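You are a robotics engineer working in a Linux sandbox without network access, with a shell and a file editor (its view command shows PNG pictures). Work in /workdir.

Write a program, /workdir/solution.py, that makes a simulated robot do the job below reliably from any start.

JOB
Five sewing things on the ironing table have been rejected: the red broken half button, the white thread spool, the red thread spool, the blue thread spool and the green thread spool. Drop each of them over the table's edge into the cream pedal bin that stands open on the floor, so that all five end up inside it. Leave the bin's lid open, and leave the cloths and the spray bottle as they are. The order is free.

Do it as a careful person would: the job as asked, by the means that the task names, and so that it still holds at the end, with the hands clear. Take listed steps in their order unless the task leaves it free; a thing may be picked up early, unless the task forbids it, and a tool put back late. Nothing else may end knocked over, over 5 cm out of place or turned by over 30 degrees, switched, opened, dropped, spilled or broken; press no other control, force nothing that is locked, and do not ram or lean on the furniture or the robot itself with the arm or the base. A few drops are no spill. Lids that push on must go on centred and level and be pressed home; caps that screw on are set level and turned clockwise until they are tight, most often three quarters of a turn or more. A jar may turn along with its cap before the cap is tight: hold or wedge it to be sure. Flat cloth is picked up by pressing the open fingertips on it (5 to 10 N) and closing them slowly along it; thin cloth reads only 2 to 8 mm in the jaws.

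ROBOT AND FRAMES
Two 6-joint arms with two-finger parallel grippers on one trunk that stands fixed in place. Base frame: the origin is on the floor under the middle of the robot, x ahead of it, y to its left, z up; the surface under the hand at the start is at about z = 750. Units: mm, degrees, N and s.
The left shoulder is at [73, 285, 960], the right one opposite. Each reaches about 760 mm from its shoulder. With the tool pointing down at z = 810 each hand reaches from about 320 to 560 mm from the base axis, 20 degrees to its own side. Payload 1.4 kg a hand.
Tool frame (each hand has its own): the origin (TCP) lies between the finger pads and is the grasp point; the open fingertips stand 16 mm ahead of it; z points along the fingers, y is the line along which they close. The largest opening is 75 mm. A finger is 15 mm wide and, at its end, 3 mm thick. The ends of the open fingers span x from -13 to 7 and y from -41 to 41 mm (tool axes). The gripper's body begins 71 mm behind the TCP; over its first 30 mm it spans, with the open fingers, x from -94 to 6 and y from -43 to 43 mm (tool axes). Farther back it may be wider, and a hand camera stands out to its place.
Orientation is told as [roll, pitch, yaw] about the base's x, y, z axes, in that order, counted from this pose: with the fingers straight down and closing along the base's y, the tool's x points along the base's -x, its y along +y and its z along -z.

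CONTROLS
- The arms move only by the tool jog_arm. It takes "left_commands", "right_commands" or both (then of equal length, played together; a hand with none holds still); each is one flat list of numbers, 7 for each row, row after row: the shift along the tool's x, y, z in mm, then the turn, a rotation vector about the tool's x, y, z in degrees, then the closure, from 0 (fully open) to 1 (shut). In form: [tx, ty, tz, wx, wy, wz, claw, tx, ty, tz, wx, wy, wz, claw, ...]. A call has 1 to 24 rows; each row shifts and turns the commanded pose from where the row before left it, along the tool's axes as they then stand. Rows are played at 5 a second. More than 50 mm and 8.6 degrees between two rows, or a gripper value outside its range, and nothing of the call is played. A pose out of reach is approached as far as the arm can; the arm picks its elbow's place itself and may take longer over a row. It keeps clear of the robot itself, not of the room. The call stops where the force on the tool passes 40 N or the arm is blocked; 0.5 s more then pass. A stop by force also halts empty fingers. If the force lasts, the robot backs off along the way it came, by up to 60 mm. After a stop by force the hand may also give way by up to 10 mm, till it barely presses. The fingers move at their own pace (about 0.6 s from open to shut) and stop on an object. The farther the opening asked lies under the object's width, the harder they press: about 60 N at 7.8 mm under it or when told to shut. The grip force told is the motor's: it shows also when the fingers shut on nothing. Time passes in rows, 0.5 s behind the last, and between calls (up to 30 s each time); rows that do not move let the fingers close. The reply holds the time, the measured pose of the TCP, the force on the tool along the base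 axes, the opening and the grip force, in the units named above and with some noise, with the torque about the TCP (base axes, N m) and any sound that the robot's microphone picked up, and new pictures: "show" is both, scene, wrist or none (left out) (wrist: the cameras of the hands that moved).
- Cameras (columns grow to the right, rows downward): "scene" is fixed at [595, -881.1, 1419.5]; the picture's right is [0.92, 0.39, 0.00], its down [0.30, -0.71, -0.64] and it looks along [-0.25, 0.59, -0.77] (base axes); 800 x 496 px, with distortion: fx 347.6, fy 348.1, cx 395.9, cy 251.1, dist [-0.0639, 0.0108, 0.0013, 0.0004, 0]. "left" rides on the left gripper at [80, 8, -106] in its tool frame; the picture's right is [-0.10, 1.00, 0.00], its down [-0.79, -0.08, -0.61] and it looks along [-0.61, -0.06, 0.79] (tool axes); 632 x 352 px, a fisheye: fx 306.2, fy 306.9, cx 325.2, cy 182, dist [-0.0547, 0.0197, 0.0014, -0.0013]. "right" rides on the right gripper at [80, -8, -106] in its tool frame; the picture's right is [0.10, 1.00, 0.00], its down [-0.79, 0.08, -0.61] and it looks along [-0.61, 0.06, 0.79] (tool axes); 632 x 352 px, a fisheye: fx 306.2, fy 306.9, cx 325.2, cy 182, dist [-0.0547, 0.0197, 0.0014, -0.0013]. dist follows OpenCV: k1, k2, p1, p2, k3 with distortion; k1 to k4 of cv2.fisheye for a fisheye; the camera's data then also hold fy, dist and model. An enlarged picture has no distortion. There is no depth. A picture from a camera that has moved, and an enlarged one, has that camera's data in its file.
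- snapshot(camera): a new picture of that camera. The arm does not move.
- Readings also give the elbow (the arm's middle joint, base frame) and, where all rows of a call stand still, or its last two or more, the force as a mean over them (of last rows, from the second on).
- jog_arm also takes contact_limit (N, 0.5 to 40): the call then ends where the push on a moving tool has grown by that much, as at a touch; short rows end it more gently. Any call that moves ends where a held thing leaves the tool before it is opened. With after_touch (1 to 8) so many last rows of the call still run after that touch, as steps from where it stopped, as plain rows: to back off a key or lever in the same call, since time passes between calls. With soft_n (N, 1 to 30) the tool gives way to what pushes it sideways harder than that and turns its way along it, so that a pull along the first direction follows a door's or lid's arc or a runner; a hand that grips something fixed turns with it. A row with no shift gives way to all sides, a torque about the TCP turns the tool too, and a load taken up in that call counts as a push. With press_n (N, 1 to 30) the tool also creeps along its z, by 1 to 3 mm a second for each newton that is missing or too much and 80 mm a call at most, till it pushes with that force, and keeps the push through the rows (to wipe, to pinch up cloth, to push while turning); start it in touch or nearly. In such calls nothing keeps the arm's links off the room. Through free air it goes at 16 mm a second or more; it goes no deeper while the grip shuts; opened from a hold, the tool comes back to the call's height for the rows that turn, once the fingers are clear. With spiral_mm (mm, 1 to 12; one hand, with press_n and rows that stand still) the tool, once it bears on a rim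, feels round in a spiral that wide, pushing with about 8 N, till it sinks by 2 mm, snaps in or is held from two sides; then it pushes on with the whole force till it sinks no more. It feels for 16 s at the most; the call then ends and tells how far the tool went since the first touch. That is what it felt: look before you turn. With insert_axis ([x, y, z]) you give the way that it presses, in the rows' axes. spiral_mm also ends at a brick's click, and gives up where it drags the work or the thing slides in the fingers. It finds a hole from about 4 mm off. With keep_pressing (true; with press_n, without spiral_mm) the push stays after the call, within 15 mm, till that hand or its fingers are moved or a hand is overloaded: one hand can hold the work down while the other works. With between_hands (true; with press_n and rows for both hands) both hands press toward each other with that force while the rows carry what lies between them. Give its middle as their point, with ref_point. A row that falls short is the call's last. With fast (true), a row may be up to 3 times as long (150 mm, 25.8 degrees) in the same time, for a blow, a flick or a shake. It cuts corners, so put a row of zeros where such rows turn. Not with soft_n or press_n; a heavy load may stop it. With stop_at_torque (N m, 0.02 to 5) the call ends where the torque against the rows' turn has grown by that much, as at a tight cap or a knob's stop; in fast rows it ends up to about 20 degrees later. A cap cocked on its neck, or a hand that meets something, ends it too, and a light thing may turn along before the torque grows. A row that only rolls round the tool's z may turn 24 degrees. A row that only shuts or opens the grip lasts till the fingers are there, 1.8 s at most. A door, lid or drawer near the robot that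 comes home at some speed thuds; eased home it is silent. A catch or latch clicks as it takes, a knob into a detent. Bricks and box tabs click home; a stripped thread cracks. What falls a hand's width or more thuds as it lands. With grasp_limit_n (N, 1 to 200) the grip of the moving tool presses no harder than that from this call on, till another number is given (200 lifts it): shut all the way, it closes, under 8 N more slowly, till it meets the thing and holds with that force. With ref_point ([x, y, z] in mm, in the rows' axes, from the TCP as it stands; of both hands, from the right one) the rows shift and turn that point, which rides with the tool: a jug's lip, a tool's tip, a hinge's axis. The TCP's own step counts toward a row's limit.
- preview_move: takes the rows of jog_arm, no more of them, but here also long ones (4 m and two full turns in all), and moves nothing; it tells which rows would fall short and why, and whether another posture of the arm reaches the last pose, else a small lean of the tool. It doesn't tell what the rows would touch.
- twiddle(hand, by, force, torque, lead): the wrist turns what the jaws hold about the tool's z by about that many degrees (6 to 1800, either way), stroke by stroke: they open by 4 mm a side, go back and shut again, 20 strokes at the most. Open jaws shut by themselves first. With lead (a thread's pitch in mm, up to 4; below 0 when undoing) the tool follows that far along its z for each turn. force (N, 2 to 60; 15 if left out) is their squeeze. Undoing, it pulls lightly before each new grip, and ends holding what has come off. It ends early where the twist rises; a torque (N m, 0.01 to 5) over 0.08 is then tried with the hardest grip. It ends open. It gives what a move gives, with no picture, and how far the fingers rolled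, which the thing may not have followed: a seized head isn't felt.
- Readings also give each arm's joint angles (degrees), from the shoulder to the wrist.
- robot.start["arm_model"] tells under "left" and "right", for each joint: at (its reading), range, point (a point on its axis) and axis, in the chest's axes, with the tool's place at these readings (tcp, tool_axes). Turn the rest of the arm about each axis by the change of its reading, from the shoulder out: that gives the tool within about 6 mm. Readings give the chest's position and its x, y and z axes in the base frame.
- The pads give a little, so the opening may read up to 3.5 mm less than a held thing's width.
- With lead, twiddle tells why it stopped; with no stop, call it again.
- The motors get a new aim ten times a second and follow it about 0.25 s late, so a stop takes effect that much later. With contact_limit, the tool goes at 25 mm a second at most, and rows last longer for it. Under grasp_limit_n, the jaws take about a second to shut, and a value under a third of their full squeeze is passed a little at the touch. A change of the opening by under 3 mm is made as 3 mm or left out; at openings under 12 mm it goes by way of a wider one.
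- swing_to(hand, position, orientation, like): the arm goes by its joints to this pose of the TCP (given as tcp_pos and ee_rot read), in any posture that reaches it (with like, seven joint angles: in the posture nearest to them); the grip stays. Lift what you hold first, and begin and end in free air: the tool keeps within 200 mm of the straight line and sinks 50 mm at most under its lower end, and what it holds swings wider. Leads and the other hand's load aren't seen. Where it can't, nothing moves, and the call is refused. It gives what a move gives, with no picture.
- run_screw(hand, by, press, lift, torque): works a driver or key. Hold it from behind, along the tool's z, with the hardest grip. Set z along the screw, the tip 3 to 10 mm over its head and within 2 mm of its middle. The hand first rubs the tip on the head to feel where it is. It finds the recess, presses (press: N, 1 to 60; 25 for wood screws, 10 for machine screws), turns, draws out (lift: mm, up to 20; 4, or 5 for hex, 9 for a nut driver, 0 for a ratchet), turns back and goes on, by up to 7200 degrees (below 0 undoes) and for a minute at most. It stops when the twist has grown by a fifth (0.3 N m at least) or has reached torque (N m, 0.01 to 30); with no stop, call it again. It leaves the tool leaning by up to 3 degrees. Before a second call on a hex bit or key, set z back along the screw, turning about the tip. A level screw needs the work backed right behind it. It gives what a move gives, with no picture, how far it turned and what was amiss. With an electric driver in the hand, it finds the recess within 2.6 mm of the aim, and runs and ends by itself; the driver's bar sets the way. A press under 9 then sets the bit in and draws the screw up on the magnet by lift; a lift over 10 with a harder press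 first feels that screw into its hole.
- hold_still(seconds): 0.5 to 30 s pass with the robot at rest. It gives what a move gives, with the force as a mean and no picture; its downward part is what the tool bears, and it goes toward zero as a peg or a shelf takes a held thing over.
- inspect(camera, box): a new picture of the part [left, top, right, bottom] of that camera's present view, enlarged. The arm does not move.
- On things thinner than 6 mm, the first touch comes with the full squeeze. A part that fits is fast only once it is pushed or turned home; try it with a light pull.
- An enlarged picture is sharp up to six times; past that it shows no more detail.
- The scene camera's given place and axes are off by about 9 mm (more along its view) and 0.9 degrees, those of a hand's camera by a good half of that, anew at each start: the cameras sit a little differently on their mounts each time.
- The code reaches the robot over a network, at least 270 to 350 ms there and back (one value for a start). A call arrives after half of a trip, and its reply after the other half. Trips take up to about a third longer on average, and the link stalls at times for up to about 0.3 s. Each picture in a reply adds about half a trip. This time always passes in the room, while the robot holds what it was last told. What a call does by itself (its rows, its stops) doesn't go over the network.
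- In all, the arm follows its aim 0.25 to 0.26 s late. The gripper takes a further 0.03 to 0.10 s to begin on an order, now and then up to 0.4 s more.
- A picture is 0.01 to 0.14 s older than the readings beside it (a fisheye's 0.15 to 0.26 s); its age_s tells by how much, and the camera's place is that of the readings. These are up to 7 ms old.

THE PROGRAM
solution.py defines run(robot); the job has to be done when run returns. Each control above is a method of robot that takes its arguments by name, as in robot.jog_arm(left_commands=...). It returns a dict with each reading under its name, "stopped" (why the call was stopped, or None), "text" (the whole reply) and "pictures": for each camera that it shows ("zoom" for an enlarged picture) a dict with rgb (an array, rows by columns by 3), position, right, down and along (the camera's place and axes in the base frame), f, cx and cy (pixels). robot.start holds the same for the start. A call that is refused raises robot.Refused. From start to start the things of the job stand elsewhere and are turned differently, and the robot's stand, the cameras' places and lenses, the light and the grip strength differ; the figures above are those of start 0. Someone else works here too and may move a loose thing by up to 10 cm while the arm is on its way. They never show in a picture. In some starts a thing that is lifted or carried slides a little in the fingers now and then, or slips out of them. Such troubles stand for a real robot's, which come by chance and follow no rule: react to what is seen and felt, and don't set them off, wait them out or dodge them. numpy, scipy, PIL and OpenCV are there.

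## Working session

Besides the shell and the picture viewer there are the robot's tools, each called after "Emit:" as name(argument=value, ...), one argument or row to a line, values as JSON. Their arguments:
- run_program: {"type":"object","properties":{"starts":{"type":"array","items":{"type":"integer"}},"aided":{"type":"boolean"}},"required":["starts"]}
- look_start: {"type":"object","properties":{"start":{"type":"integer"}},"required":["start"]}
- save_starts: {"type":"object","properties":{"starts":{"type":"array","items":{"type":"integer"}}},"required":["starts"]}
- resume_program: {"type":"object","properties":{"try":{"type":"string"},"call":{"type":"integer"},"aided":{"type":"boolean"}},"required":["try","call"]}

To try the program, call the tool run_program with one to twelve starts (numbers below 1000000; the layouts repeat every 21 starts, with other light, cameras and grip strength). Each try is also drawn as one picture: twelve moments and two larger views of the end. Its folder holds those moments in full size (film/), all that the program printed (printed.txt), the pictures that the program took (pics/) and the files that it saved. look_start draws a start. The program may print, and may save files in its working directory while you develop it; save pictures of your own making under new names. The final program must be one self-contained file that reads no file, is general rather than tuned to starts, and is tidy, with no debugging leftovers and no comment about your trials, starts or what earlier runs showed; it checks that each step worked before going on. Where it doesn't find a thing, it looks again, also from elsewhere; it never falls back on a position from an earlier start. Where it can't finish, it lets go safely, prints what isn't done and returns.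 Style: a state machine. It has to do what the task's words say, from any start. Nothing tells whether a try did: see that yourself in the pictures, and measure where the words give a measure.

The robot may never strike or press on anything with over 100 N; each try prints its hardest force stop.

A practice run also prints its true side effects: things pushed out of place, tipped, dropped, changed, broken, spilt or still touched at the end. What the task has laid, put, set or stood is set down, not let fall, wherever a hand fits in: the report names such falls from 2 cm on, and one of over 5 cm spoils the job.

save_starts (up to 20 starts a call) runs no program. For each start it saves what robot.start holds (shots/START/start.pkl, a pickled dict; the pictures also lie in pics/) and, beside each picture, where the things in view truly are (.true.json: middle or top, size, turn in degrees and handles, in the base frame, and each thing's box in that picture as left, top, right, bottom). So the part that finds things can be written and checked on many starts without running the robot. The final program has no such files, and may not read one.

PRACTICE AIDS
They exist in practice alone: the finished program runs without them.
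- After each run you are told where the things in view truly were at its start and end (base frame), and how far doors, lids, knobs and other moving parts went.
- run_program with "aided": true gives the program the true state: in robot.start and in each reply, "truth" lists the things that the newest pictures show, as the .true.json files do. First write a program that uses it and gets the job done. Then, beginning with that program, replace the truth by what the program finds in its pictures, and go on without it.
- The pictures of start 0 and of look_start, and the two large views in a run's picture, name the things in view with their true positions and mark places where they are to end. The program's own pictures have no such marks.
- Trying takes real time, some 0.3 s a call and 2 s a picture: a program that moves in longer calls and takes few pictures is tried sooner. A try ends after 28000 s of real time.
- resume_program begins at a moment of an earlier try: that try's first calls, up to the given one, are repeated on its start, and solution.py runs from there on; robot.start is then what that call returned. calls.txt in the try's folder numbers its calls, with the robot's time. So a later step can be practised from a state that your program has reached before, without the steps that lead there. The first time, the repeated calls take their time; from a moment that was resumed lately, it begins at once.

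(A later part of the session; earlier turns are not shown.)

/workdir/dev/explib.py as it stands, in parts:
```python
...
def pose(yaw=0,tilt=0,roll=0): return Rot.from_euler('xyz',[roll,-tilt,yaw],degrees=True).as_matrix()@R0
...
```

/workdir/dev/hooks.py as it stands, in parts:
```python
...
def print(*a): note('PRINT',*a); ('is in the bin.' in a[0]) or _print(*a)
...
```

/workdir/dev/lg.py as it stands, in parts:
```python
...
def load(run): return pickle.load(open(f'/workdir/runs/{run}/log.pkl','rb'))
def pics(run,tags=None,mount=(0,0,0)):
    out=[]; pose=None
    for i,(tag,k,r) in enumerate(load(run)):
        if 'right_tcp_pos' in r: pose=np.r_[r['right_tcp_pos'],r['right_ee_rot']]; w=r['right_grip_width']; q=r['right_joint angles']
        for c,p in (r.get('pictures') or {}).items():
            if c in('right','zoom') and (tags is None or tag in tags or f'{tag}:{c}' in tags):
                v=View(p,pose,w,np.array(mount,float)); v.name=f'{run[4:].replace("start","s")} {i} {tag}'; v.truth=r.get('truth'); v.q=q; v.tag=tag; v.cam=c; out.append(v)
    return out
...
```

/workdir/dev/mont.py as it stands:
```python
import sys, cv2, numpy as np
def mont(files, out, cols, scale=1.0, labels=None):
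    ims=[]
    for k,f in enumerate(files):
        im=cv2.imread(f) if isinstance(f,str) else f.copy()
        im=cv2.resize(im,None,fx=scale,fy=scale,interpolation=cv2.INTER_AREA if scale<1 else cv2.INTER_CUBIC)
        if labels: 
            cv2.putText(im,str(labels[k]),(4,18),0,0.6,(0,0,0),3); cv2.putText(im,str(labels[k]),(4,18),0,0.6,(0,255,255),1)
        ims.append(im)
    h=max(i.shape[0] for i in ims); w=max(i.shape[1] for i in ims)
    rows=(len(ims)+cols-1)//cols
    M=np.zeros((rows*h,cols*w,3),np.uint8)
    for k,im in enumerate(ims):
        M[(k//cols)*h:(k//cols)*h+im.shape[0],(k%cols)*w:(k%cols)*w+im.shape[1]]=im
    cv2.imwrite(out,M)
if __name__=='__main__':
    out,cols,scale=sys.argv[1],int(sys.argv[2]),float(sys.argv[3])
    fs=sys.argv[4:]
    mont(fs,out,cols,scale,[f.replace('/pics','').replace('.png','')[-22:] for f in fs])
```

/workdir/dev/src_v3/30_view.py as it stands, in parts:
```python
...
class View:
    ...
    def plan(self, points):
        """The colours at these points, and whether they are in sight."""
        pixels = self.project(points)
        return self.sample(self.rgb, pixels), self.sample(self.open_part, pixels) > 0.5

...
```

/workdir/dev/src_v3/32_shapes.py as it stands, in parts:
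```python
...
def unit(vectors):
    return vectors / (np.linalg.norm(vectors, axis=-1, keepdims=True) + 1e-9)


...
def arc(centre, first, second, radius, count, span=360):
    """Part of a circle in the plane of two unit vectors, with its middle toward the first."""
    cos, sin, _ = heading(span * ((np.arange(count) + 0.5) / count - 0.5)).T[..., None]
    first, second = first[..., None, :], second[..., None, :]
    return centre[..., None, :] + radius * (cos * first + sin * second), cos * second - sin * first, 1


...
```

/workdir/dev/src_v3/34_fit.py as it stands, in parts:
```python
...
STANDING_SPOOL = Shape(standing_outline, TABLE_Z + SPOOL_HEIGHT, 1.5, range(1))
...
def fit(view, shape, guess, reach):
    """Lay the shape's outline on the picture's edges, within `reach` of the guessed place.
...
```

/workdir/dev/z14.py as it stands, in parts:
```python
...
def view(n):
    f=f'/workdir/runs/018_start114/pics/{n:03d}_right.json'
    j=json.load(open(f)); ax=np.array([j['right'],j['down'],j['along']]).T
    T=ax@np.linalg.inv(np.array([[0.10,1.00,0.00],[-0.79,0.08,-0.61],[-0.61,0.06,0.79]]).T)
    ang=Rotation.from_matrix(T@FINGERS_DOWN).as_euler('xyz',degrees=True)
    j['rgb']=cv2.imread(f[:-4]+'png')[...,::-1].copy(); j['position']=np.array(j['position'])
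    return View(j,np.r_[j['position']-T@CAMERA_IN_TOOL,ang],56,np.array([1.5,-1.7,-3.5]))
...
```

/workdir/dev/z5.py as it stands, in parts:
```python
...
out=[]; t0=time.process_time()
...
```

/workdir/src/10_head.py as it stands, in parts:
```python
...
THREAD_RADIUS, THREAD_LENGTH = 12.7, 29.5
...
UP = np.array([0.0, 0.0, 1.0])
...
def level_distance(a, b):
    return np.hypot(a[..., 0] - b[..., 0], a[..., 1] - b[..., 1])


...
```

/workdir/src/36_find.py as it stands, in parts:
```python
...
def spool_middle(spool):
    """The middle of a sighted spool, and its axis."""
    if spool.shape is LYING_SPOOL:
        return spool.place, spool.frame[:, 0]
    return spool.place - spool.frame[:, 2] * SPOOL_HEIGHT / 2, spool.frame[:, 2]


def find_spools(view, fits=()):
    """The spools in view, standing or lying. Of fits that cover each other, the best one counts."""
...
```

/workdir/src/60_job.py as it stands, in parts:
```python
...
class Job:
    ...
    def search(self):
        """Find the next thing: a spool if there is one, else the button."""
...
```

```bash
cd /workdir; sed -n 460,950p solution.py
```

```text
    """A kind of thing: its outline, the height of its own origin, and how to search for it."""
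    outline: callable
    z: float
    step: float
    turns: range


STANDING_SPOOL = Shape(standing_outline, TABLE_Z + SPOOL_HEIGHT, 1.5, range(1))
LYING_SPOOL = Shape(lying_outline, TABLE_Z + SPOOL_RADIUS, 2.0, range(0, 180, 12))
BUTTON = Shape(button_outline, TABLE_Z + BUTTON_HEIGHT, 1.0, range(0, 360, 15))
RIM = Shape(rim_outline, BIN_HEIGHT, 6.0, range(1))


@dataclass
class Sighting:
    """Where a thing was seen, how it is turned about the upright, and how well its outline fitted."""
    shape: Shape
    place: np.ndarray
    turn: float
    score: float = 0.0
    frame: np.ndarray = None

    def levelled(self):
        """The same, at the height that such a thing has on the table."""
        return replace(self, place=np.r_[self.place[:2], self.shape.z])


def fit(view, shape, guess, reach):
    """Lay the shape's outline on the picture's edges, within `reach` of the guessed place.

    The camera's place and lean are only roughly known, so the depth and the lean are fitted too.
    """
    distance = np.linalg.norm(guess - view.place)
    ray = unit(guess - view.place)
    aside = unit(np.cross(ray, view.axes[:, 1]))
    basis = np.array([aside, np.cross(ray, aside), ray])
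    blur = 0.5 * shape.step * view.focal[0] / distance
    doubt = np.array([np.inf, np.inf, 6 + distance / 25, 4, 4, np.inf])

    def placed(trials):
        return guess + trials[..., :3] @ basis, tool_axes(trials) @ FINGERS_DOWN

    def cost(trials, share):
        outline = shape.outline(*placed(trials), view.place)
        return 0.008 * ((trials / doubt) ** 2).sum(-1) - view.agreement(outline, blur * share)

    shifts = np.arange(-reach, reach + 0.1, shape.step)
    spread = [shape.step / 2, shape.step / 2, doubt[2] / 2, 2, 2, shape.turns.step / 2]
    best, least = breed(cost, grid(shifts, shifts, [-doubt[2], 0, doubt[2]], [0], [0], shape.turns), spread)
    place, frame = placed(best)
    return Sighting(shape, place, best[5], -least, frame)


# ---------------------------------------------------------------- finding the things

TABLE_AREA = np.arange(120, 740, 1.5), np.arange(-600, 360, 1.5)


def plan_points(xs, ys, z):
    """Points of a level plane, laid out as a picture with columns along x and rows along y."""
    return np.dstack([*np.meshgrid(xs, ys), np.full((len(ys), len(xs)), z)])


def table_plan(view, z):
    """The picture as if seen from above, at one height: points, colours, and what is seen well."""
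    points = plan_points(*TABLE_AREA, z)
    colours, seen = view.plan(points)
    return points, colours, seen & (level_distance(points, view.place) < 70 + 2 * (view.place[2] - z))


def peaks(points, response, least, count):
    tops = (response > least) & (response == cv2.dilate(response, np.ones((13, 13))))
    return points[tops][np.argsort(-response[tops])[:count]]


def edge_guesses(view, shape):
    """The places on the table where edges best suggest a spool, as it looks from above."""
    points, colours, seen = table_plan(view, shape.z)
    field = edge_field(colours, 0.6) * cv2.erode(np.float32(seen), np.ones((3, 3)))[..., None]
    step, half = points[0, 1, 0] - points[0, 0, 0], 20

    def match(spots, directions, weights):
        stencil = np.zeros((2 * half + 1, 2 * half + 1), np.complex64)
        columns, rows = (half + spots[:, :2] / step).round().astype(int).T
        np.add.at(stencil, (rows, columns), weights * (directions @ [1, 1j, 0]) ** 2 / weights.sum())
        return sum(cv2.filter2D(field[..., k], -1, smoothed(part, shape.step / 3))
                   for k, part in enumerate((stencil.real, stencil.imag)))

    response = np.zeros(seen.shape, np.float32)
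    for turn in shape.turns:
        frame = Rotation.from_euler("z", turn, degrees=True).as_matrix()
        outline = shape.outline(np.zeros(3), frame, np.array([1, 1, 1e4]))
        spots, directions, parts = in_four_parts(outline, 0, frame) if shape is LYING_SPOOL else outline
        worst_part = np.min([match(spots, directions, weights) for weights in np.atleast_2d(parts)], axis=0)
        response = np.maximum(response, worst_part)
    return peaks(points, response * seen, 0.07, 10)


def shows_spool(view, spool):
    """Whether a fit is a spool: lying, with all its sides there; standing, with a hole in a bright flange.

    The hole is not asked for where the flange is seen almost edge-on.
    """
    if spool.shape is LYING_SPOOL:
        parts = in_four_parts(lying_outline(spool.place, spool.frame, view.place), spool.place, spool.frame)
        return spool.score > 0.42 and view.agreement(parts, 1).min() > 0.25
    if abs(unit(view.place - spool.place) @ spool.frame[:, 2]) < 0.36:
        return spool.score > 0.35
    face = view.plan(arc(spool.place, *spool.frame.T[:2], 8.5, 12)[0])[0]
    hole = view.plan(spool.place[None])[0]
    return spool.score > 0.3 and np.percentile(face.min(-1), 20) > 1.25 * (hole.max() + 1)


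def spool_middle(spool):
    """The middle of a sighted spool, and its axis."""
    if spool.shape is LYING_SPOOL:
        return spool.place, spool.frame[:, 0]
    return spool.place - spool.frame[:, 2] * SPOOL_HEIGHT / 2, spool.frame[:, 2]


def find_spools(view, fits=()):
    """The spools in view, standing or lying. Of fits that cover each other, the best one counts."""
    fits = [*fits] + [fit(view, shape, guess, 2 * shape.step)
                      for shape in (STANDING_SPOOL, LYING_SPOOL) for guess in edge_guesses(view, shape)]
    spools = []
    for spool in sorted(fits, key=lambda spool: -spool.score):
        ray = unit(spool_middle(spool)[0] - view.place)
        gaps = [np.linalg.norm(np.cross(spool_middle(other)[0] - view.place, ray)) for other in spools]
        least_gap = 40 if spool.shape is LYING_SPOOL else 22
        if min(gaps, default=np.inf) > least_gap and shows_spool(view, spool):
            spools.append(spool)
    return spools


def colour_votes(view, spool):
    """How much the spool's thread is like each of THREAD_COLOURS. A view along its axis counts for little."""
    middle, axis = spool_middle(spool)
    middle = middle - 4 * axis * np.sign((view.place - middle) @ axis)
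    across = np.cross(axis, unit(view.place - middle))
    aside = unit(across)
    colours, _ = view.plan(arc(middle, np.cross(aside, axis), aside, THREAD_RADIUS, 9, 80)[0])
    red, green, blue = np.log(np.median(colours, axis=0) + 5)
    likeness = [0.2, red - max(green, blue) - 0.3, green - max(red, blue) + 0.1, blue - max(red, green) + 0.1]
    return (across @ across) / np.linalg.norm(view.place - middle) * np.array(likeness)


def redness(colours):
    red, green, blue = np.moveaxis(colours, -1, 0)
    return np.maximum(red - green - np.abs(green - blue), 0)


def button_guesses(view, around, reach):
    """Spots of the button's size, within reach of a place, that stand out as lighter or redder."""
    points, colours, seen = table_plan(view, BUTTON.z)
    colours = smoothed(colours, 0.7)
    cues = np.dstack([colours[..., 0], 2 * redness(colours)])
    small, large = (cv2.morphologyEx(cues, cv2.MORPH_OPEN, cv2.getStructuringElement(cv2.MORPH_ELLIPSE, size))
                    for size in ((5, 5), (15, 15)))
    spots = np.minimum(np.maximum(small - large, 0).sum(-1), 30 + 3 * redness(colours))
    near = level_distance(points, around) < reach
    return peaks(points, (smoothed(spots, 2.5) - smoothed(spots, 8)) * seen * near, 3, 4)


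def find_mount(views):
    """How far the hand camera sits from its told place, in the tool frame, judged by the fingers."""
    def cost(trials, share):
        total = 0
        for view in views:
            points, directions, weights = finger_outline(view.opening)
            outline = view.from_tool(points - trials[:, None]), directions @ tool_axes(view.pose).T, weights
            total = total + view.agreement(outline, 3 * share, on_gripper=True)
        return -total

    shifts = np.arange(-16, 17, 2)
    return breed(cost, grid(shifts, shifts, shifts), [2, 2, 2])[0]


def find_bottle(view):
    """The place where a green body best lies under an orange collar, and the share of it that fits."""
    layers = [(5, 16), (30, 20), (55, 20), (80, 20), (105, 16), (130, 12), (147, 8)] + [(158, 8)] * 3
    votes = 0
    for height, radius in layers:
        points = plan_points(TABLE_AREA[0][::2], TABLE_AREA[1][::2], TABLE_Z + height)
        colours, seen = view.plan(points)
        red, green, blue = np.moveaxis(colours, -1, 0)
        if height < 150:
            matches = green > 1.2 * np.maximum(red, blue) + 3
        else:
            matches = (red > 1.35 * green) & (green > 1.7 * blue + 5)
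        votes = votes + smoothed(np.float32(np.where(seen, matches, 0.15)), radius / 3) / len(layers)
    return points.reshape(-1, 3)[votes.argmax()], votes.max()


def find_rim(view):
    """The open bin's rim, round a dark disc. Its score is how dark the disc is against the floor."""
    points = plan_points(np.arange(-100, 900, 6), np.arange(-1000, 300, 6), BIN_HEIGHT)
    colours, seen = view.plan(points)
    dark = np.float32(np.where(seen, colours.max(-1) < 42, 0.3))
    radii = 6 * np.hypot(*np.mgrid[-28:29, -28:29])
    inside, around = np.float32(radii < 110), np.float32((radii > 138) & (radii < 165))
    response = cv2.filter2D(dark, -1, inside / inside.sum() - around / around.sum())
    return fit(view, RIM, points.reshape(-1, 3)[response.argmax()], 24), response.max()


HINGES = np.arange(0, 360, 4)


def hinge_votes(view, rim):
    """How well the open lid fits the picture, for each of HINGES."""
    leans = np.arange(-4.5, 5, 1.5)
    trials = grid([0], [0], [0], leans, leans, HINGES)
    outline = open_bin_outline(rim + trials[:, :3], tool_axes(trials) @ FINGERS_DOWN, view.place)
    scores = view.agreement(outline, 1) - 0.008 * ((trials[:, 3:5] / 4) ** 2).sum(-1)
    return scores.reshape(-1, len(HINGES)).max(0)


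def find_table_edge(view, rim, bottle):
    """The table, behind the straight edge between the bin and the bottle, and that edge's score."""
    foot = np.r_[rim[:2], TABLE_Z]

    def cost(trials, share):
        inward, along = heading(trials[:, 0]), heading(trials[:, 0] + 90)
        middle = foot + trials[:, 1:] * inward
        unlikely = (np.abs(((bottle - middle) * inward).sum(-1) - 65) > 60) | (trials[:, 1] < 20)
        edge = joined(line(middle - 170 * along, middle + 170 * along, 60))
        return 0.3 * unlikely - view.agreement(edge, 3 * share)

    starts = grid(bearing(bottle - foot) + np.arange(-70, 71, 1.5), np.arange(20, 320, 2))
    (inward, distance), least = breed(cost, starts, [1, 2], rounds=10)
    return table_post(foot + distance * heading(inward), inward), -least


# ---------------------------------------------------------------- moving a hand

class Setback(Exception):
    """A step did not work."""


class Hand:
    """One arm and its camera. `aim` is the pose it was last told, `pose` the one it reads."""

    PACE, SLOW_PACE, ROW_TURN, ROWS_A_CALL = 36.0, 14.0, 7.0, 24
    MOST_LAG = np.array([6, 6, 9, 1.2, 1.2, 1.0])
    LOOP_HEIGHT, ZOOM_HALF = 36.0, 55

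    def __init__(self, robot, side):
        self.robot, self.side = robot, side
        self.opening, self.mount, self.heard_thud = FULL_OPENING, np.zeros(3), False
        self.aim = np.zeros(6)
        self._read(robot.start)
        self.aim = self.pose

    def _read(self, reply):
        self.pose = np.r_[reply[self.side + "_tcp_pos"], reply[self.side + "_ee_rot"]]
        self.pose[5] = self.aim[5] + wrap(self.pose[5] - self.aim[5])
        self.width = reply[self.side + "_grip_width"]
        self.heard_thud |= "thud" in str(reply.get("heard"))

    def play(self, poses, **options):
        """Play a row to each pose. Gives the reason if not all of them were played, else None."""
        aims = np.vstack([self.aim, poses])
        axes = tool_axes(aims)
        before = np.swapaxes(axes[:-1], 1, 2)
        rows = np.c_[np.einsum("nij,nj->ni", before, np.diff(aims[:, :3], axis=0)),
                     Rotation.from_matrix(before @ axes[1:]).as_rotvec(degrees=True),
                     np.full(len(poses), 1 - self.opening / FULL_OPENING)]
        reply = self.robot.jog_arm(**{self.side + "_commands": rows.ravel().tolist()}, **options)
        self.aim = aims[-1]
        self._read(reply)
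        trouble = reply["stopped"] or next((key for key in reply if "out of reach" in key), None)
        if trouble:
            self.wait(1.0)
            self.aim = self.pose
        return trouble

    def follow(self, path, pace=PACE):
        """Go along the waypoints, easing in and out; `pace` is in mm a row."""
        corners = np.vstack([self.aim, path])
        steps = np.diff(corners, axis=0)
        lengths = np.maximum(np.linalg.norm(steps[:, :3], axis=1) / pace,
                             np.linalg.norm(steps[:, 3:], axis=1) / self.ROW_TURN)
        marks = np.r_[0, np.cumsum(lengths + 1e-6)]
        calls = int(np.ceil(marks[-1] / (self.ROWS_A_CALL - 3)))
        share = marks[-1] / calls
        count = int(np.ceil(share)) + 2
        speeds = np.minimum(np.minimum(np.arange(1, count + 1), np.arange(count, 0, -1)), 3)
        for call in range(calls):
            at = share * (call + np.cumsum(speeds) / speeds.sum())
            trouble = self.play(np.array([np.interp(at, marks, column) for column in corners.T]).T)
            if trouble:
                raise Setback(f"a move ended early: {trouble}")

    def settle(self, goal):
        """Go to a pose nearby, and push the aim on until the soft joints have about got there."""
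        for _ in range(3):
            self.follow([self.aim + goal - self.pose], self.SLOW_PACE)
            if np.linalg.norm((goal - self.pose)[:3]) < 3:
                break

    def come_down_by(self, shift):
        """Shift the aim by way of a loop from above, so that the joints' friction acts alike each time."""
        aim = shifted(self.aim, shift)
        above = shifted(aim, self.LOOP_HEIGHT * UP)
        rise = shifted(self.aim, max(above[2] - self.aim[2], 0) * UP)
        self.follow([rise, shifted(above, -12 * heading(bearing(aim[:3] - SHOULDER))), above], pace=8)
        self.follow([aim], pace=6)

    def catch_up(self):
        """Keep the aim near the reading: a row that fell a little short is not always reported."""
        self.aim = self.pose + np.clip(self.aim - self.pose, -self.MOST_LAG, self.MOST_LAG)

    def set_opening(self, opening, **options):
        self.opening = opening
        self.play([self.aim], **options)

    def shut(self, force):
        """Shut the fingers with this force, and give their width once they stand still."""
        self.set_opening(0, grasp_limit_n=force)
        for _ in range(8):
            before = self.width
            self.wait(0.5)
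            if before - self.width < 0.5:
                break
        return self.width

    def wait(self, seconds):
        self._read(self.robot.hold_still(seconds=seconds))

    def look(self):
        picture = self.robot.snapshot(camera=self.side)["pictures"][self.side]
        return View(picture, self.pose, self.width, self.mount)

    def zoom(self, view, point):
        """An enlarged picture of what lies round a point in the present view."""
        pixel, half = view.project(point), self.ZOOM_HALF
        middle = np.clip([pixel.real, pixel.imag], half, np.array(view.rgb.shape[1::-1]) - half)
        box = np.r_[middle - half, middle + half].astype(int).tolist()
        picture = self.robot.inspect(camera=self.side, box=box)["pictures"]["zoom"]
        return View(picture, self.pose, self.width, self.mount)


# ---------------------------------------------------------------- choosing poses

HOVERS = (130, 60)                     # distances from a grasp at which the hand stops to look
FINGERTIP_PRESS = 6.0                  # how far the aim lies under the table when the fingertips rest on it
GENTLE_GRIP, FIRM_GRIP = 7.0, 45.0     # N
SHAFT_HEIGHTS = (650.0, 540.0, 440.0)  # stops on the way down to the bin; the thing drops from the last


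@dataclass(frozen=True)
class Grip:
    """How a kind of thing is taken, and the widths that tell of a sound hold."""
    opening: float
    snug_opening: float
    narrowest: float
    widest: float
    floor: float


GRIPS = {STANDING_SPOOL: Grip(56, 46, 20, 31, TABLE_Z + 3),
         LYING_SPOOL: Grip(52, 44, 12, 31, TABLE_Z - 2),
         BUTTON: Grip(36, 32, 10, 22.5, TABLE_Z - 10)}


def lookout(swing, yaw):
    """A pose close to the shoulder, with the fingers higher than anything on the table."""
    return np.r_[(SHOULDER + 210 * heading(swing))[:2], 1015, 0, 0, yaw]


def spool_post(spool):
    if spool.shape is STANDING_SPOOL:
        return Post(spool.place, SPOOL_RADIUS, TABLE_Z, spool.shape.z, 25)
    return Post(spool.place, 18, TABLE_Z, TABLE_Z + 2 * SPOOL_RADIUS, 25, 8, spool.turn)


def angle_trials(place, rolls, pitches):
    """Rows of roll, pitch and yaw to begin a search with, for a pose near `place`."""
    return grid(rolls, pitches, bearing(place - SHOULDER) + np.arange(-110, 111, 10))


def awkwardness(place, angles):
    roll, pitch, yaw = angles.T
    return (roll / 12) ** 2 + (pitch / 30) ** 2 + np.abs(yaw - bearing(place - SHOULDER)) / 200


def grasp_poses(thing, angles):
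    """The poses that have the thing between the pads, one for each row of roll, pitch and yaw."""
    poses = np.c_[np.tile(thing.place, (len(angles), 1)), angles]
    if thing.shape is not BUTTON:
        return shifted(poses, (-13 if thing.shape is STANDING_SPOOL else 9) * UP)
    across = np.abs(np.sin(np.radians(angles[:, 2:] - thing.turn)))
    middle = (1 + 3 * across) * heading(thing.turn) - BUTTON_HEIGHT * UP
    lowest_part = np.clip(0.5 - angles[:, 1:2] / 4, -4, 4)
    axes = tool_axes(poses)
    return shifted(poses, middle - lowest_part * axes[..., 0] - TIP_AHEAD * axes[..., 2])


def lift_poses(grasp):
    return [shifted(grasp, 12 * UP), shifted(backed_off(grasp, 50), 12 * UP)]


def hiding(obstacles, thing, poses):
    """For each row of poses: how much the obstacles come between the camera and a thing, up to 1 each."""
    eyes = poses[..., :3] + tool_axes(poses) @ CAMERA_IN_TOOL
    sight = np.linspace(thing.place - 10 * UP, eyes, 12)[:9]
    return sum(np.maximum(1 - obstacle.distance(sight).min((0, 2)) / 15, 0) for obstacle in obstacles)


def plan_grasp(thing, posts, avoid, near=None):
    """Roll, pitch and yaw for taking a thing, with the way in clear and the view free, and the grip.

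    They keep off the yaws in `avoid`, and close to the angles `near` of an earlier plan. The button
    is best taken across its full diameter, as its round side can wedge it out of the other grip.
    Where it is cramped, the fingers are opened less.
    """
    def stages(trials):
        poses = grasp_poses(thing, trials)
        return np.stack([backed_off(poses, back) for back in (0, 30, *HOVERS)] + lift_poses(poses), 1)

    def dislike(trials):
        roll, pitch, yaw = trials.T
        rating = awkwardness(thing.place, trials) + (np.minimum(pitch + 32, 0) / 7) ** 2
        rating += sum(1.9 * np.exp(-(wrap(yaw - bad, period) / 25) ** 2)
                      for bad in avoid for period in (180, 360))
        if thing.shape is BUTTON:
            rating += (roll / 2) ** 2 + (pitch / 15) ** 2 + (wrap(yaw - thing.turn, 90) / 6) ** 2
            rating += 5 * np.sin(np.radians(yaw - thing.turn)) ** 2
        elif thing.shape is LYING_SPOOL:
            rating += (roll / 5) ** 2 + (wrap(yaw - thing.turn, 180) / 10) ** 2
        if near is not None:
            rating += (((trials - near) / 15) ** 2).sum(-1)
        way_in = stages(trials)[:, :4]
        rating += 6 * hiding([PLATFORM], thing, way_in)
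        return rating + hiding(posts, thing, way_in[:, -len(HOVERS):])

    thing, grip = thing.levelled(), GRIPS[thing.shape]
    starts = angle_trials(thing.place, [-20, 0, 20], np.arange(-45, 31, 7.5)) if near is None else near[None]
    for opening in (grip.opening, grip.snug_opening):
        space = Space(posts, opening, grip.floor)
        poses, faults = space.choose(stages, dislike, starts, [5, 5, 8])
        if space.judge(poses)[1].max() < 0.4:
            break
    if faults.max() > 5:
        raise Setback("no room for the hand")
    return poses[0, 3:], replace(grip, opening=opening)


def plan_viewpoint(place, posts):
    """A pose from which a place on the table is seen from close by; None if there is none."""
    def stages(trials):
        return backed_off(np.c_[np.tile(place, (len(trials), 1)), trials], 160)[:, None]

    poses, faults = Space(posts, floor=TABLE_Z + 80).choose(
        stages, lambda trials: awkwardness(place, trials), angle_trials(place, [0], [-30, -15, 0]), [5, 5, 8])
    return poses[0] if faults[0] == 0 else None


def plan_bin_view(rim, yaw, posts):
    """A pose above the bin, with about this yaw, from which the rim is seen beside the fingers."""
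    def stages(trials):
        return np.c_[rim[:2] + trials[:, :2], np.full(len(trials), TABLE_Z + 85), trials[:, 2:]][:, None]

    def dislike(trials):
        poses = stages(trials)[:, 0]
        toward = np.einsum("nij,ni->nj", tool_axes(poses), unit(rim - poses[:, :3]))
        return ((((toward[:, :2] - [-0.26, 0]) / 0.08) ** 2).sum(-1) + ((trials[:, :2] / 60) ** 2).sum(-1)
                + ((trials[:, 4] - yaw) / 15) ** 2)

    starts = grid([-120, -60, 0], [0], [0], [0, 15], yaw + np.arange(-40, 41, 20))
    poses, faults = Space(posts).choose(stages, dislike, starts, [25, 25, 4, 4, 8])
    if faults[0] > 0:
        raise Setback("the bin is out of reach")
    return poses[0]


def plan_shaft(rim, space, near=None):
    """Poses straight above each other that lead down to the bin's mouth, one for each of SHAFT_HEIGHTS."""
    heights = np.r_[SHAFT_HEIGHTS, 730, 595, 490]

    def stages(trials):
        poses = np.c_[rim[:2] + trials[:, :2], np.zeros(len(trials)), trials[:, 2:]]
        return poses[:, None] + heights[:, None] * np.eye(6)[2]

    def dislike(trials):
        rating = (np.hypot(*trials[:, :2].T) / 40) ** 4 + 0.3 * awkwardness(rim, trials[:, 2:])
        return rating if near is None else rating + (((trials[:, 2:] - near) / 20) ** 2).sum(-1)

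    angles = angle_trials(rim, [-15, 0, 15], [-40, -25, -10, 5]) if near is None else near[None]
    poses, faults = space.choose(stages, dislike, np.pad(angles, ((0, 0), (2, 0))), [15, 15, 5, 5, 8])
    return poses[:len(SHAFT_HEIGHTS)], faults[:len(SHAFT_HEIGHTS)]
```

```bash
cd /workdir; sed -n 950,1340p solution.py
```

```text
# ---------------------------------------------------------------- the job

SPOOL_NAMES = [f"{colour} thread spool" for colour in THREAD_COLOURS]
BUTTON_NAME = "red half button"
ARM_REACH = 710.0                 # level distance from the shoulder within which a thing can be taken
BY_BOTTLE = 220.0                 # distance within which a thing counts as standing by the bottle
OVER_THE_MOUTH = BIN_RADIUS - 45  # distance from the rim's middle within which a thing may be dropped
LOOKOUTS = [lookout(*angles) for angles in ((-45, -55), (-20, 15), (15, 15), (45, 50))]
MORE_LOOKOUTS = [lookout(*angles) for angles in ((30, 0), (10, 60), (-10, -35), (-35, -10), (-65, -40))]
TABLE_SPOTS = [np.r_[(SHOULDER + radius * heading(swing))[:2], TABLE_Z] for radius, swing in (
    (260, -15), (280, 15), (330, 50), (470, 60), (480, 35), (460, 10), (580, 20), (580, 50))]


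@dataclass
class Bin:
    """What is known of the bin: as seen from the pose `view_pose`, which is above it."""
    rim: np.ndarray
    view_pose: np.ndarray = None
    hinge: float = 0.0
    table: Post = None


@dataclass
class Try:
    """Where a thing was seen from above, and the yaw with which the hand then went for it."""
    place: np.ndarray
    yaw: float = None


class Job:
    """The state machine. Each state is a method that gives the next one, or None at the end."""

    MOST_SETBACKS, MOST_TRIES = 20, 5

    def __init__(self, robot):
        self.robot, self.hand = robot, Hand(robot, "right")
        self.to_do = [*SPOOL_NAMES, BUTTON_NAME]
        self.bin = self.bottle_seen = None
        self.bottle, self.neighbours = None, []      # obstacles, as they lie relative to the target
        self.target = self.name = self.grasp = None  # the thing in work, and the pose that takes it
        self.pinch = None                            # the Grip that it is taken with
        self.votes = None                            # for a spool, the votes on its colour
        self.holding = self.caught_edge = False
        self.tries = []                              # the tries at things that are still on the table
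        self.way_out = []                            # the poses that lead back to free air
        self.setbacks = 0

    def run(self):
        state = self.make_room
        while state:
            try:
                state = state()
            except (Setback, self.robot.Refused) as setback:
                print(f"{state.__name__}: {setback}")
                self.setbacks += 1
                state = self.recover if self.setbacks < self.MOST_SETBACKS + 3 else None
        if self.to_do:
            print("Not done. These are not known to be in the bin: " + ", ".join(self.to_do))
        else:
            print("All five things are in the bin.")

    # States

    def make_room(self):
        """Take the left hand aside, and the right one up over all that stands on the table."""
        left = Hand(self.robot, "left")
        _, y, z = left.pose[:3]
        left.follow([[285, max(y, 150), z, 0, 0, 0], [290, max(y, 300), 990, 0, 0, 20], LEFT_PARK])
        self.hand.follow([shifted(self.hand.pose, max(1005 - self.hand.pose[2], 0) * UP)])
        return self.survey

    def survey(self):
        """Look round from above: learn where the camera sits, and find the bin and the bottle."""
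        views = [self.look_from(pose) for pose in LOOKOUTS[::-1]]
        if not self.hand.mount.any():
            self.hand.mount = find_mount(views)
            views = [View(view.picture, view.pose, view.opening, self.hand.mount) for view in views]
        rim = bottle = None
        darkness = share = 0.0
        for count, view in enumerate(chain(views, map(self.look_from, MORE_LOOKOUTS[::-1])), 1):
            rim, darkness = max((rim, darkness), find_rim(view), key=itemgetter(1))
            bottle, share = max((bottle, share), find_bottle(view), key=itemgetter(1))
            if count >= len(views) and darkness > 0.6 and share > 0.4:
                self.bin, self.bottle_seen = Bin(rim.place), bottle
                self.look_at_bottle()
                return self.inspect_bin
        raise Setback("the bin or the spray bottle is not to be seen")

    def inspect_bin(self):
        """From above the bin, find its rim, the side its lid stands on, and the table's edge beside it."""
        rim, votes, edges = self.bin.rim, 0, []
        self.bin.view_pose = None
        for turn in (-145, -90, -120, -60):
            pose = plan_bin_view(rim, bearing(self.bottle - rim) + turn, self.obstacles())
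            view = self.look_from(pose)
            rim = self.sight_rim(view)
            votes = votes + hinge_votes(view, rim)
            edges.append(find_table_edge(view, rim, self.bottle))
            table, score = max(edges, key=itemgetter(1))
            if len(edges) > 1 and score > 0.22:
                self.bin = Bin(rim, pose, HINGES[votes.argmax()], table)
                return self.lower if self.holding else self.search
        raise Setback("the table's edge is not to be seen")

    def search(self):
        """Find the next thing: a spool if there is one, else the button."""
        self.hand.opening = FULL_OPENING
        for for_button in sorted({name == BUTTON_NAME for name in self.to_do}):
            for view in self.views_of_table():
                spools = find_spools(view)
                things = [thing for thing in (self.find_buttons(view) if for_button else spools)
                          if len(self.tries_at(thing)) < self.MOST_TRIES]
                if things:
                    thing = max(things, key=lambda thing: level_distance(thing.place, self.bottle)
                                - 150 * len(self.tries_at(thing)))
                    self.target, self.votes = thing.levelled(), np.zeros(len(THREAD_COLOURS))
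                    self.neighbours = [spool for spool in spools if spool is not thing]
                    return self.approach
        return self.finish

    def approach(self):
        """Come closer in stages, with a new look and a new plan at each.

        By the bottle, a large shift is only put down to the readings' error once a second look from
        above has shown that the thing was not moved.
        """
        avoid = [tried.yaw for tried in self.tries_at(self.target) if tried.yaw is not None]
        least_leeway = 60 if self.tries_at(self.target, within=8) else 30
        leeway = np.clip(level_distance(self.target.place, self.bottle) - BY_BOTTLE, least_leeway, 100)
        self.tries.append(Try(self.target.place))
        angles = None
        for back, most_shift in zip(HOVERS, (leeway, 20)):
            angles, self.pinch = plan_grasp(self.target, self.obstacles(), avoid, angles)
            self.hand.opening = self.pinch.opening
            hover = backed_off(grasp_poses(self.target, angles[None])[0], back)
            self.go_to(hover, self.obstacles() + self.target_posts())
            self.tries[-1].yaw = angles[2]
            self.resight(self.hand.look(), most_shift)
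        self.grasp = grasp_poses(self.target, angles[None])[0]
        self.way_out = [backed_off(self.grasp, HOVERS[-1])]
        return self.straddle_button if self.target.shape is BUTTON else self.straddle_spool

    def straddle_spool(self):
        """Bring the open fingers round the spool, until the camera shows it right between them."""
        for _ in range(4):
            self.hand.settle(self.grasp)
            self.measure()
            miss = (self.grasp - self.hand.pose)[:3] @ tool_axes(self.grasp)
            if np.abs(miss).max() < 4:
                return self.grip
        raise Setback(f"the fingers could not be lined up with the {self.name}")

    def straddle_button(self):
        """Set the open fingertips lightly on the table, until the camera shows the button between them.

        They come down closer together if one of them has caught on something, such as the table's edge.
        """
        hand = self.hand
        across_diameter = abs(heading(self.grasp[5] - self.target.turn)[0])
        hand.opening = 27 + across_diameter * (3.5 if self.caught_edge else 9)
        hand.come_down_by((self.grasp - hand.pose)[:3] + 12 * UP)
        free_lag = hand.pose[2] - hand.aim[2]
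        self.measure()
        shift = (self.grasp - hand.pose)[:3] - FINGERTIP_PRESS * UP
        for _ in range(5):
            hand.come_down_by(shift)
            self.measure()
            press, miss = hand.pose[2] - hand.aim[2] - free_lag, (self.grasp - hand.pose)[:3]
            level_miss = heading(self.grasp[5] + np.array([0, 90])) @ miss
            if press > FINGERTIP_PRESS / 2 and np.abs(level_miss).max() < 3:
                return self.grip
            shift = np.r_[0.8 * miss[:2], press - FINGERTIP_PRESS]
        raise Setback(f"the fingers could not be lined up with the {self.name}")

    def grip(self):
        """Shut the fingers, gently at first, then lift, and check the hold at each step."""
        for force in (GENTLE_GRIP, FIRM_GRIP):
            if self.hand.shut(force) < self.pinch.narrowest:
                raise Setback(f"the fingers missed the {self.name}")
        if self.hand.width > self.pinch.widest:
            self.caught_edge = self.target.shape is BUTTON
            raise Setback(f"the fingers caught more than the {self.name}")
        self.holding = True
        self.way_out = lift_poses(self.grasp)
        self.withdraw()
        self.check_hold()
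        return self.carry

    def carry(self):
        """Take the thing over the bin, and see that the bin still stands where it stood."""
        rim = self.sight_rim(self.look_from(self.bin.view_pose))
        self.check_hold()
        moved = level_distance(rim, self.bin.rim) > 30
        self.bin.rim = rim
        return self.inspect_bin if moved else self.lower

    def lower(self):
        """Go down between the table and the lid in stages, with a new look at the rim at each."""
        rim, angles = self.bin.rim, None
        for stage in range(len(SHAFT_HEIGHTS)):
            if stage:
                sighting = fit(self.hand.look(), RIM, rim, 30)
                rim = sighting.place if sighting.score > 0.2 else rim
            posts = bottle_posts(self.bottle_seen) + [self.bin.table, lid_post(rim, self.bin.hinge)]
            space = Space(posts, self.pinch.opening, BIN_HEIGHT + 30)
            poses, faults = plan_shaft(rim, space, angles)
            if faults[stage] > 0:
                break
            path = self.plan_route(poses[stage], space)
            self.way_out = [*path[-2::-1], *self.way_out]
            self.hand.follow(path[1:])
            angles = poses[stage, 3:]
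        if level_distance(self.hand.pose, rim) > OVER_THE_MOUTH:
            raise Setback("the hand is not over the bin's mouth")
        self.check_hold()
        return self.release

    def release(self):
        """Let the thing drop. If it isn't heard to land, shut the fingers to see that they are empty."""
        self.hand.heard_thud = False
        self.hand.set_opening(self.pinch.opening)
        self.hand.wait(1.0)
        if not self.hand.heard_thud and self.hand.shut(GENTLE_GRIP) > 2:
            raise Setback(f"the {self.name} is still in the fingers")
        self.holding = False
        self.tick_off()
        self.withdraw()
        return self.search

    def recover(self):
        """After a setback: get back into free air, and go on from what the hand holds.

        A thing that slipped out is looked for on the table, unless it can only have fallen into the bin.
        """
        if self.holding and self.hand.shut(FIRM_GRIP) < 2:
            self.holding = False
            if self.hand.pose[2] < TABLE_Z and level_distance(self.hand.pose, self.bin.rim) < OVER_THE_MOUTH:
                self.tick_off()
        if self.pinch and not self.holding:
            self.hand.set_opening(self.pinch.opening)
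        self.withdraw()
        if self.setbacks >= self.MOST_SETBACKS:
            return self.put_back if self.holding else self.finish
        if self.bin is None or self.bin.view_pose is None:
            return self.survey
        return self.carry if self.holding else self.search

    def put_back(self):
        """Set the thing down where it was taken, as it can't be brought to the bin."""
        low, high = lift_poses(self.grasp)
        self.go_to(high, self.obstacles())
        self.hand.follow([low, self.grasp], Hand.SLOW_PACE)
        self.hand.set_opening(self.pinch.opening)
        self.holding, self.way_out = False, [high]
        self.withdraw()
        return self.finish

    def finish(self):
        """Leave the hand high up, clear of everything."""
        self.go_to(LOOKOUTS[0], self.obstacles())

    # Moving

    def obstacles(self):
        bottle = [] if self.bottle is None else bottle_posts(self.bottle)
        return bottle + [spool_post(spool) for spool in self.neighbours]

    def target_posts(self):
        return [] if self.target.shape is BUTTON else [spool_post(self.target)]

    def plan_route(self, goal, space):
        self.hand.catch_up()
        path = space.route(self.hand.aim, goal)
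        if path is None:
            raise Setback("no clear way")
        return path

    def go_to(self, goal, posts):
        opening = self.hand.width if self.holding else self.hand.opening
        floor = TABLE_Z + (18 if self.holding else 30)
        self.hand.follow(self.plan_route(goal, Space(posts, opening, floor, self.holding))[1:])

    def withdraw(self):
        """Go back up the way out, from the height that the hand is at."""
        if self.way_out:
            height = self.hand.pose[2]
            path = [pose for pose in self.way_out[:-1] if pose[2] > height] + self.way_out[-1:]
            self.hand.follow(path, Hand.PACE if height < TABLE_Z - 20 else Hand.SLOW_PACE)
            self.way_out = []

    # Looking

    def look_from(self, pose):
        self.go_to(pose, self.obstacles())
        return self.hand.look()

    def look_at_bottle(self):
        """A view with the bottle between the fingers; its place is taken anew from it."""
        swing = bearing(self.bottle_seen - SHOULDER)
        view = self.look_from(lookout(swing, swing))
        place, share = find_bottle(view)
        if share > 0.5:
            self.bottle_seen = place
        self.bottle, self.neighbours = self.bottle_seen, []
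        return view

    def views_of_table(self):
        """Views from one place after another: first from high up, then from close by."""
        yield self.look_at_bottle()
        for pose in LOOKOUTS[2:] + MORE_LOOKOUTS[:-1] + LOOKOUTS[:1]:
            yield self.look_from(pose)
        for spot in TABLE_SPOTS:
            pose = plan_viewpoint(spot, self.obstacles())
            if pose is not None:
                yield self.look_from(pose)

    def find_buttons(self, view, around=SHOULDER, reach=ARM_REACH):
        """The button's sighting in a list, which is empty if no likely spot turns out to be it."""
        for guess in button_guesses(view, around, reach):
            sighting = fit(self.hand.zoom(view, guess), BUTTON, guess, 6)
            if sighting.score > 0.5:
                return [sighting]
        return []

    def sight_rim(self, view):
        rim, darkness = find_rim(view)
        if darkness < 0.4 or rim.score < 0.2:
            self.bin.view_pose = None
            raise Setback("the bin's rim is not to be seen")
        return rim.place

    def resight(self, view, most_shift):
        """Find the target again. The readings' error varies with the pose, so all else shifts with it."""
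        if self.target.shape is BUTTON:
            spools = find_spools(view)
            found = self.find_buttons(view, self.target.place, most_shift + 10)
        else:
            spools = found = find_spools(view, [fit(view, self.target.shape, self.target.place, 18)])
        seen = min(found, key=lambda thing: level_distance(thing.place, self.target.place), default=None)
        if seen is None or level_distance(seen.place, self.target.place) > most_shift:
            raise Setback("the thing is not where it was seen")
        shift = seen.place - self.target.place
        spools = [spool for spool in spools if level_distance(spool.place, seen.place) > 25]
        remembered = [replace(spool, place=spool.place + shift) for spool in self.neighbours]
        self.neighbours = spools + [old for old in remembered
                                    if all(level_distance(old.place, new.place) > 30 for new in spools)]
        if level_distance(self.target.place, self.bottle) < BY_BOTTLE:
            self.bottle = self.bottle + shift
        self.take_note(view, seen)

    def measure(self):
        """Take the target's place anew from close by, and the grasp with it."""
        view = self.hand.look()
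        if self.target.shape is BUTTON:
            view = self.hand.zoom(view, self.target.place)
        sighting = fit(view, self.target.shape, self.target.place, 8)
        if sighting.score < 0.3:
            raise Setback(f"the {self.name} is not between the fingers")
        self.take_note(view, sighting)
        self.grasp = grasp_poses(sighting, self.grasp[None, 3:])[0]

    def take_note(self, view, sighting):
        """Keep the newest sighting of the target, and name the target by all the looks at it."""
        self.target, self.name = sighting, BUTTON_NAME
        if sighting.shape is not BUTTON:
            self.votes += colour_votes(view, sighting)
            names = [SPOOL_NAMES[index] for index in np.argsort(-self.votes)]
            self.name = next(name for name in names if name in self.to_do)

    # Keeping count

    def check_hold(self):
        if self.hand.width < 2:
            raise Setback(f"the {self.name} has slipped out")

    def tries_at(self, thing, within=40):
        return [tried for tried in self.tries if level_distance(tried.place, thing.place) < within]

    def tick_off(self):
        print(f"The {self.name} is in the bin.")
        self.to_do.remove(self.name)
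        self.tries = [tried for tried in self.tries if level_distance(tried.place, self.tries[-1].place) > 40]


def run(robot):
    Job(robot).run()
```

```bash
cd /workdir; awk 'length>110{print FILENAME": "FNR}' solution.py; python -B -c "import solution; print('ok')"; python -m pyflakes solution.py 2>&1 | head; python - <<'E'
import ast,re
s=open('/workdir/solution.py').read()
t=ast.parse(s)
names=set()
for n in ast.walk(t):
    if isinstance(n,(ast.FunctionDef,ast.ClassDef)): names.add(n.name)
    if isinstance(n,ast.Name) and isinstance(n.ctx,ast.Store): names.add(n.id)
    if isinstance(n,ast.Attribute) and isinstance(n.ctx,ast.Store): names.add(n.attr)
    if isinstance(n,ast.alias): names.add(n.asname or n.name)
for n in sorted(names):
    if len(re.findall(r'\b'+re.escape(n)+r'\b',s))<2: print('once',n)
E
grep -n -i -E "start [0-9]|trial run|debug|open\(|pickle|truth" solution.py; cat dev/y11.py; ls runs | tail -5
```

```text
ok
python3.13: No module named pyflakes
from lg import *
import re
for run in sys.argv[1:]:
    txt=open(f'/workdir/runs/{run}/log.txt').read(); mount=np.array(re.search(r'find_mount \[(.*?)\]',txt).group(1).split(),float)
    P=pics(run,['search:right','approach:right','straddle_spool:right','release'],mount); out=[]
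    said=re.findall(r'PRINT The (\w+) thread spool is in',txt); L=load(run)
    for i,v in enumerate(P):
        if v.tag=='straddle_spool' and P[i-1].tag=='approach' and P[i-3].tag=='search':
            n=int(v.name.split()[1]); nxt=next(t for t,_,_ in L[n:] if t!='straddle_spool')
            if nxt!='grip': continue
            vs=[]
            for u in P[i-2:i+1]:
                s=fit(u,STANDING_SPOOL,v.pose[:3]+13*UP,8) if u is v else min(find_spools(u),key=lambda s:level_distance(s.place,v.pose),default=None)
                vs.append(colour_votes(u,s) if s else np.zeros(4))
            out.append(''.join(THREAD_COLOURS[x.argmax()][0] for x in vs)+'>'+THREAD_COLOURS[sum(vs).argmax()][0])
    print(run,out,[s[0] for s in said])
029_start134
029_start135
029_start136
029_start137
030_start135
```

```bash
cd /workdir; ls runs | tr '\n' ' '; for r in runs/*; do [ -f $r/log.txt ] && echo -n "$(basename $r) "; done | tr ' ' '\n' | tail -40 | tr '\n' ' '; cat dev/lg.py | head -50
```

```text
003_start0 004_start10 005_start0 005_start19 005_start2 006_start1 006_start14 006_start40 006_start9 007_start11 007_start14 007_start18 007_start22 007_start3 007_start4 007_start5 007_start7 008_start0 008_start9 009_start0 009_start14 009_start19 009_start7 010_start10 010_start19 010_start2 010_start7 011_start12 011_start6 011_start8 012_start12 012_start13 012_start17 012_start7 013_start15 013_start33 013_start38 013_start6 014_start16 014_start20 014_start43 014_start45 014_start46 014_start50 015_start42 015_start44 015_start47 015_start51 015_start52 015_start53 015_start56 015_start60 015_start61 016_start63 016_start64 016_start82 017_start65 017_start70 017_start77 018_start105 018_start106 018_start107 018_start108 018_start109 018_start110 018_start111 018_start112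 018_start113 018_start114 018_start115 018_start116 019_start114 019_start135 020_start135 020_start156 020_start177 020_start198 021_start135 022_start135 023_start135 024_start135 025_start135 026_start135 027_start42 027_start43 027_start46 027_start56 028_start117 028_start118 028_start119 028_start120 028_start121 028_start122 028_start123 028_start124 028_start125 028_start126 028_start127 028_start219 029_start128 029_start129 029_start130 029_start131 029_start132 029_start133 029_start134 029_start135 029_start136 029_start137 030_start135 012_start12 012_start13 012_start17 012_start7 013_start15 013_start33 013_start38 013_start6 014_start16 014_start20 014_start43 014_start45 014_start46 014_start50 015_start42 015_start44 015_start47 015_start51 015_start52 015_start53 015_start56 015_start60 015_start61 016_start63 016_start64 016_start82 017_start65 017_start70 017_start77 019_start114 019_start135 020_start135 020_start156 020_start177 020_start198 027_start42 027_start43 027_start46 027_start56 030_start135 import pickle,sys,cv2,numpy as np,glob,os,time,json
sys.path.insert(0,'/workdir/dev')
from mont import mont
np.set_printoptions(precision=1,suppress=True,linewidth=200)
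SRC=''.join(open(f).read() for f in sorted(glob.glob('/workdir/src/*.py')))
exec(SRC)
def load(run): return pickle.load(open(f'/workdir/runs/{run}/log.pkl','rb'))
def pics(run,tags=None,mount=(0,0,0)):
    out=[]; pose=None
    for i,(tag,k,r) in enumerate(load(run)):
        if 'right_tcp_pos' in r: pose=np.r_[r['right_tcp_pos'],r['right_ee_rot']]; w=r['right_grip_width']; q=r['right_joint angles']
        for c,p in (r.get('pictures') or {}).items():
            if c in('right','zoom') and (tags is None or tag in tags or f'{tag}:{c}' in tags):
                v=View(p,pose,w,np.array(mount,float)); v.name=f'{run[4:].replace("start","s")} {i} {tag}'; v.truth=r.get('truth'); v.q=q; v.tag=tag; v.cam=c; out.append(v)
    return out
def bgr(v): return cv2.cvtColor(v.picture['rgb'],cv2.COLOR_RGB2BGR)
def draw(v,pts,im=None,col=(0,255,255),w=None,r=1):
    im=bgr(v) if im is None else im
    px=v.project(pts).ravel(); w=np.ones(len(px)) if w is None else np.broadcast_to(w,pts.shape[:-1]).ravel()
    for p,k in zip(px,w):
        if k>0 and abs(p)<5000: cv2.circle(im,(int(round(p.real)),int(round(p.imag))),r,col,-1)
    return im
def show(P,out,cols,scale,ims=None): mont(ims or [bgr(v) for v in P],'/workdir/view/'+out,cols,scale,[v.name for v in P])
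RUNS=[os.path.basename(os.path.dirname(f)) for f in sorted(glob.glob('/workdir/runs/00[5-7]*/log.pkl')) if os.path.getsize(f)>1e7]
```

```bash
cd /workdir/dev; cat > y12.py <<'E'
from lg import *
import re
from multiprocessing import Pool
def raw(view,spool):
    middle, axis = spool_middle(spool)
    middle = middle - 4 * axis * np.sign((view.place - middle) @ axis)
    across = np.cross(axis, unit(view.place - middle))
    aside = unit(across)
    colours, _ = view.plan(arc(middle, np.cross(aside, axis), aside, THREAD_RADIUS, 9, 80)[0])
    face=view.plan(arc(spool.place, *spool.frame.T[:2], 8.5, 12)[0])[0]
    return np.r_[np.median(colours,0),np.median(face,0),across@across,np.linalg.norm(view.place-middle)]
def one(run):
    try:
        txt=open(f'/workdir/runs/{run}/log.txt').read(); mount=np.array(re.search(r'find_mount \[(.*?)\]',txt).group(1).split(),float)
        P=pics(run,['search:right','approach:right','straddle_spool:right','release'],mount); out=[]; L=load(run)
    except Exception as e: return run,[]
    for i,v in enumerate(P):
        if v.tag=='straddle_spool' and P[i-1].tag=='approach' and P[i-3].tag=='search':
            n=int(v.name.split()[1]); nxt=next(t for t,_,_ in L[n:] if t!='straddle_spool')
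            if nxt!='grip': continue
            vs=[]
            for u in P[i-2:i+1]:
                s=fit(u,STANDING_SPOOL,v.pose[:3]+13*UP,8) if u is v else min(find_spools(u),key=lambda s:level_distance(s.place,v.pose),default=None)
                if s: vs.append(raw(u,s))
            out.append(np.array(vs))
    return run,out
runs=[os.path.basename(os.path.dirname(f)) for f in sorted(glob.glob('/workdir/runs/0*/log.pkl')) if int(os.path.basename(os.path.dirname(f))[:3])>=14]
with Pool(4) as p: R=dict(p.map(one,runs,1))
pickle.dump(R,open('col.pkl','wb')); print({k:len(v) for k,v in R.items()})
E
nproc; time timeout 560 python y12.py
```

```text
2
{'014_start43': 4, '014_start45': 4, '014_start46': 4, '014_start50': 4, '015_start42': 4, '015_start44': 4, '015_start47': 4, '015_start53': 4, '015_start56': 4, '019_start114': 4, '019_start135': 3, '020_start135': 4, '020_start156': 4, '020_start177': 4, '020_start198': 4, '027_start42': 4, '027_start43': 4, '027_start46': 4, '027_start56': 4, '030_start135': 1}
real	4m36.442s
user	8m47.232s
sys	0m17.596s
```

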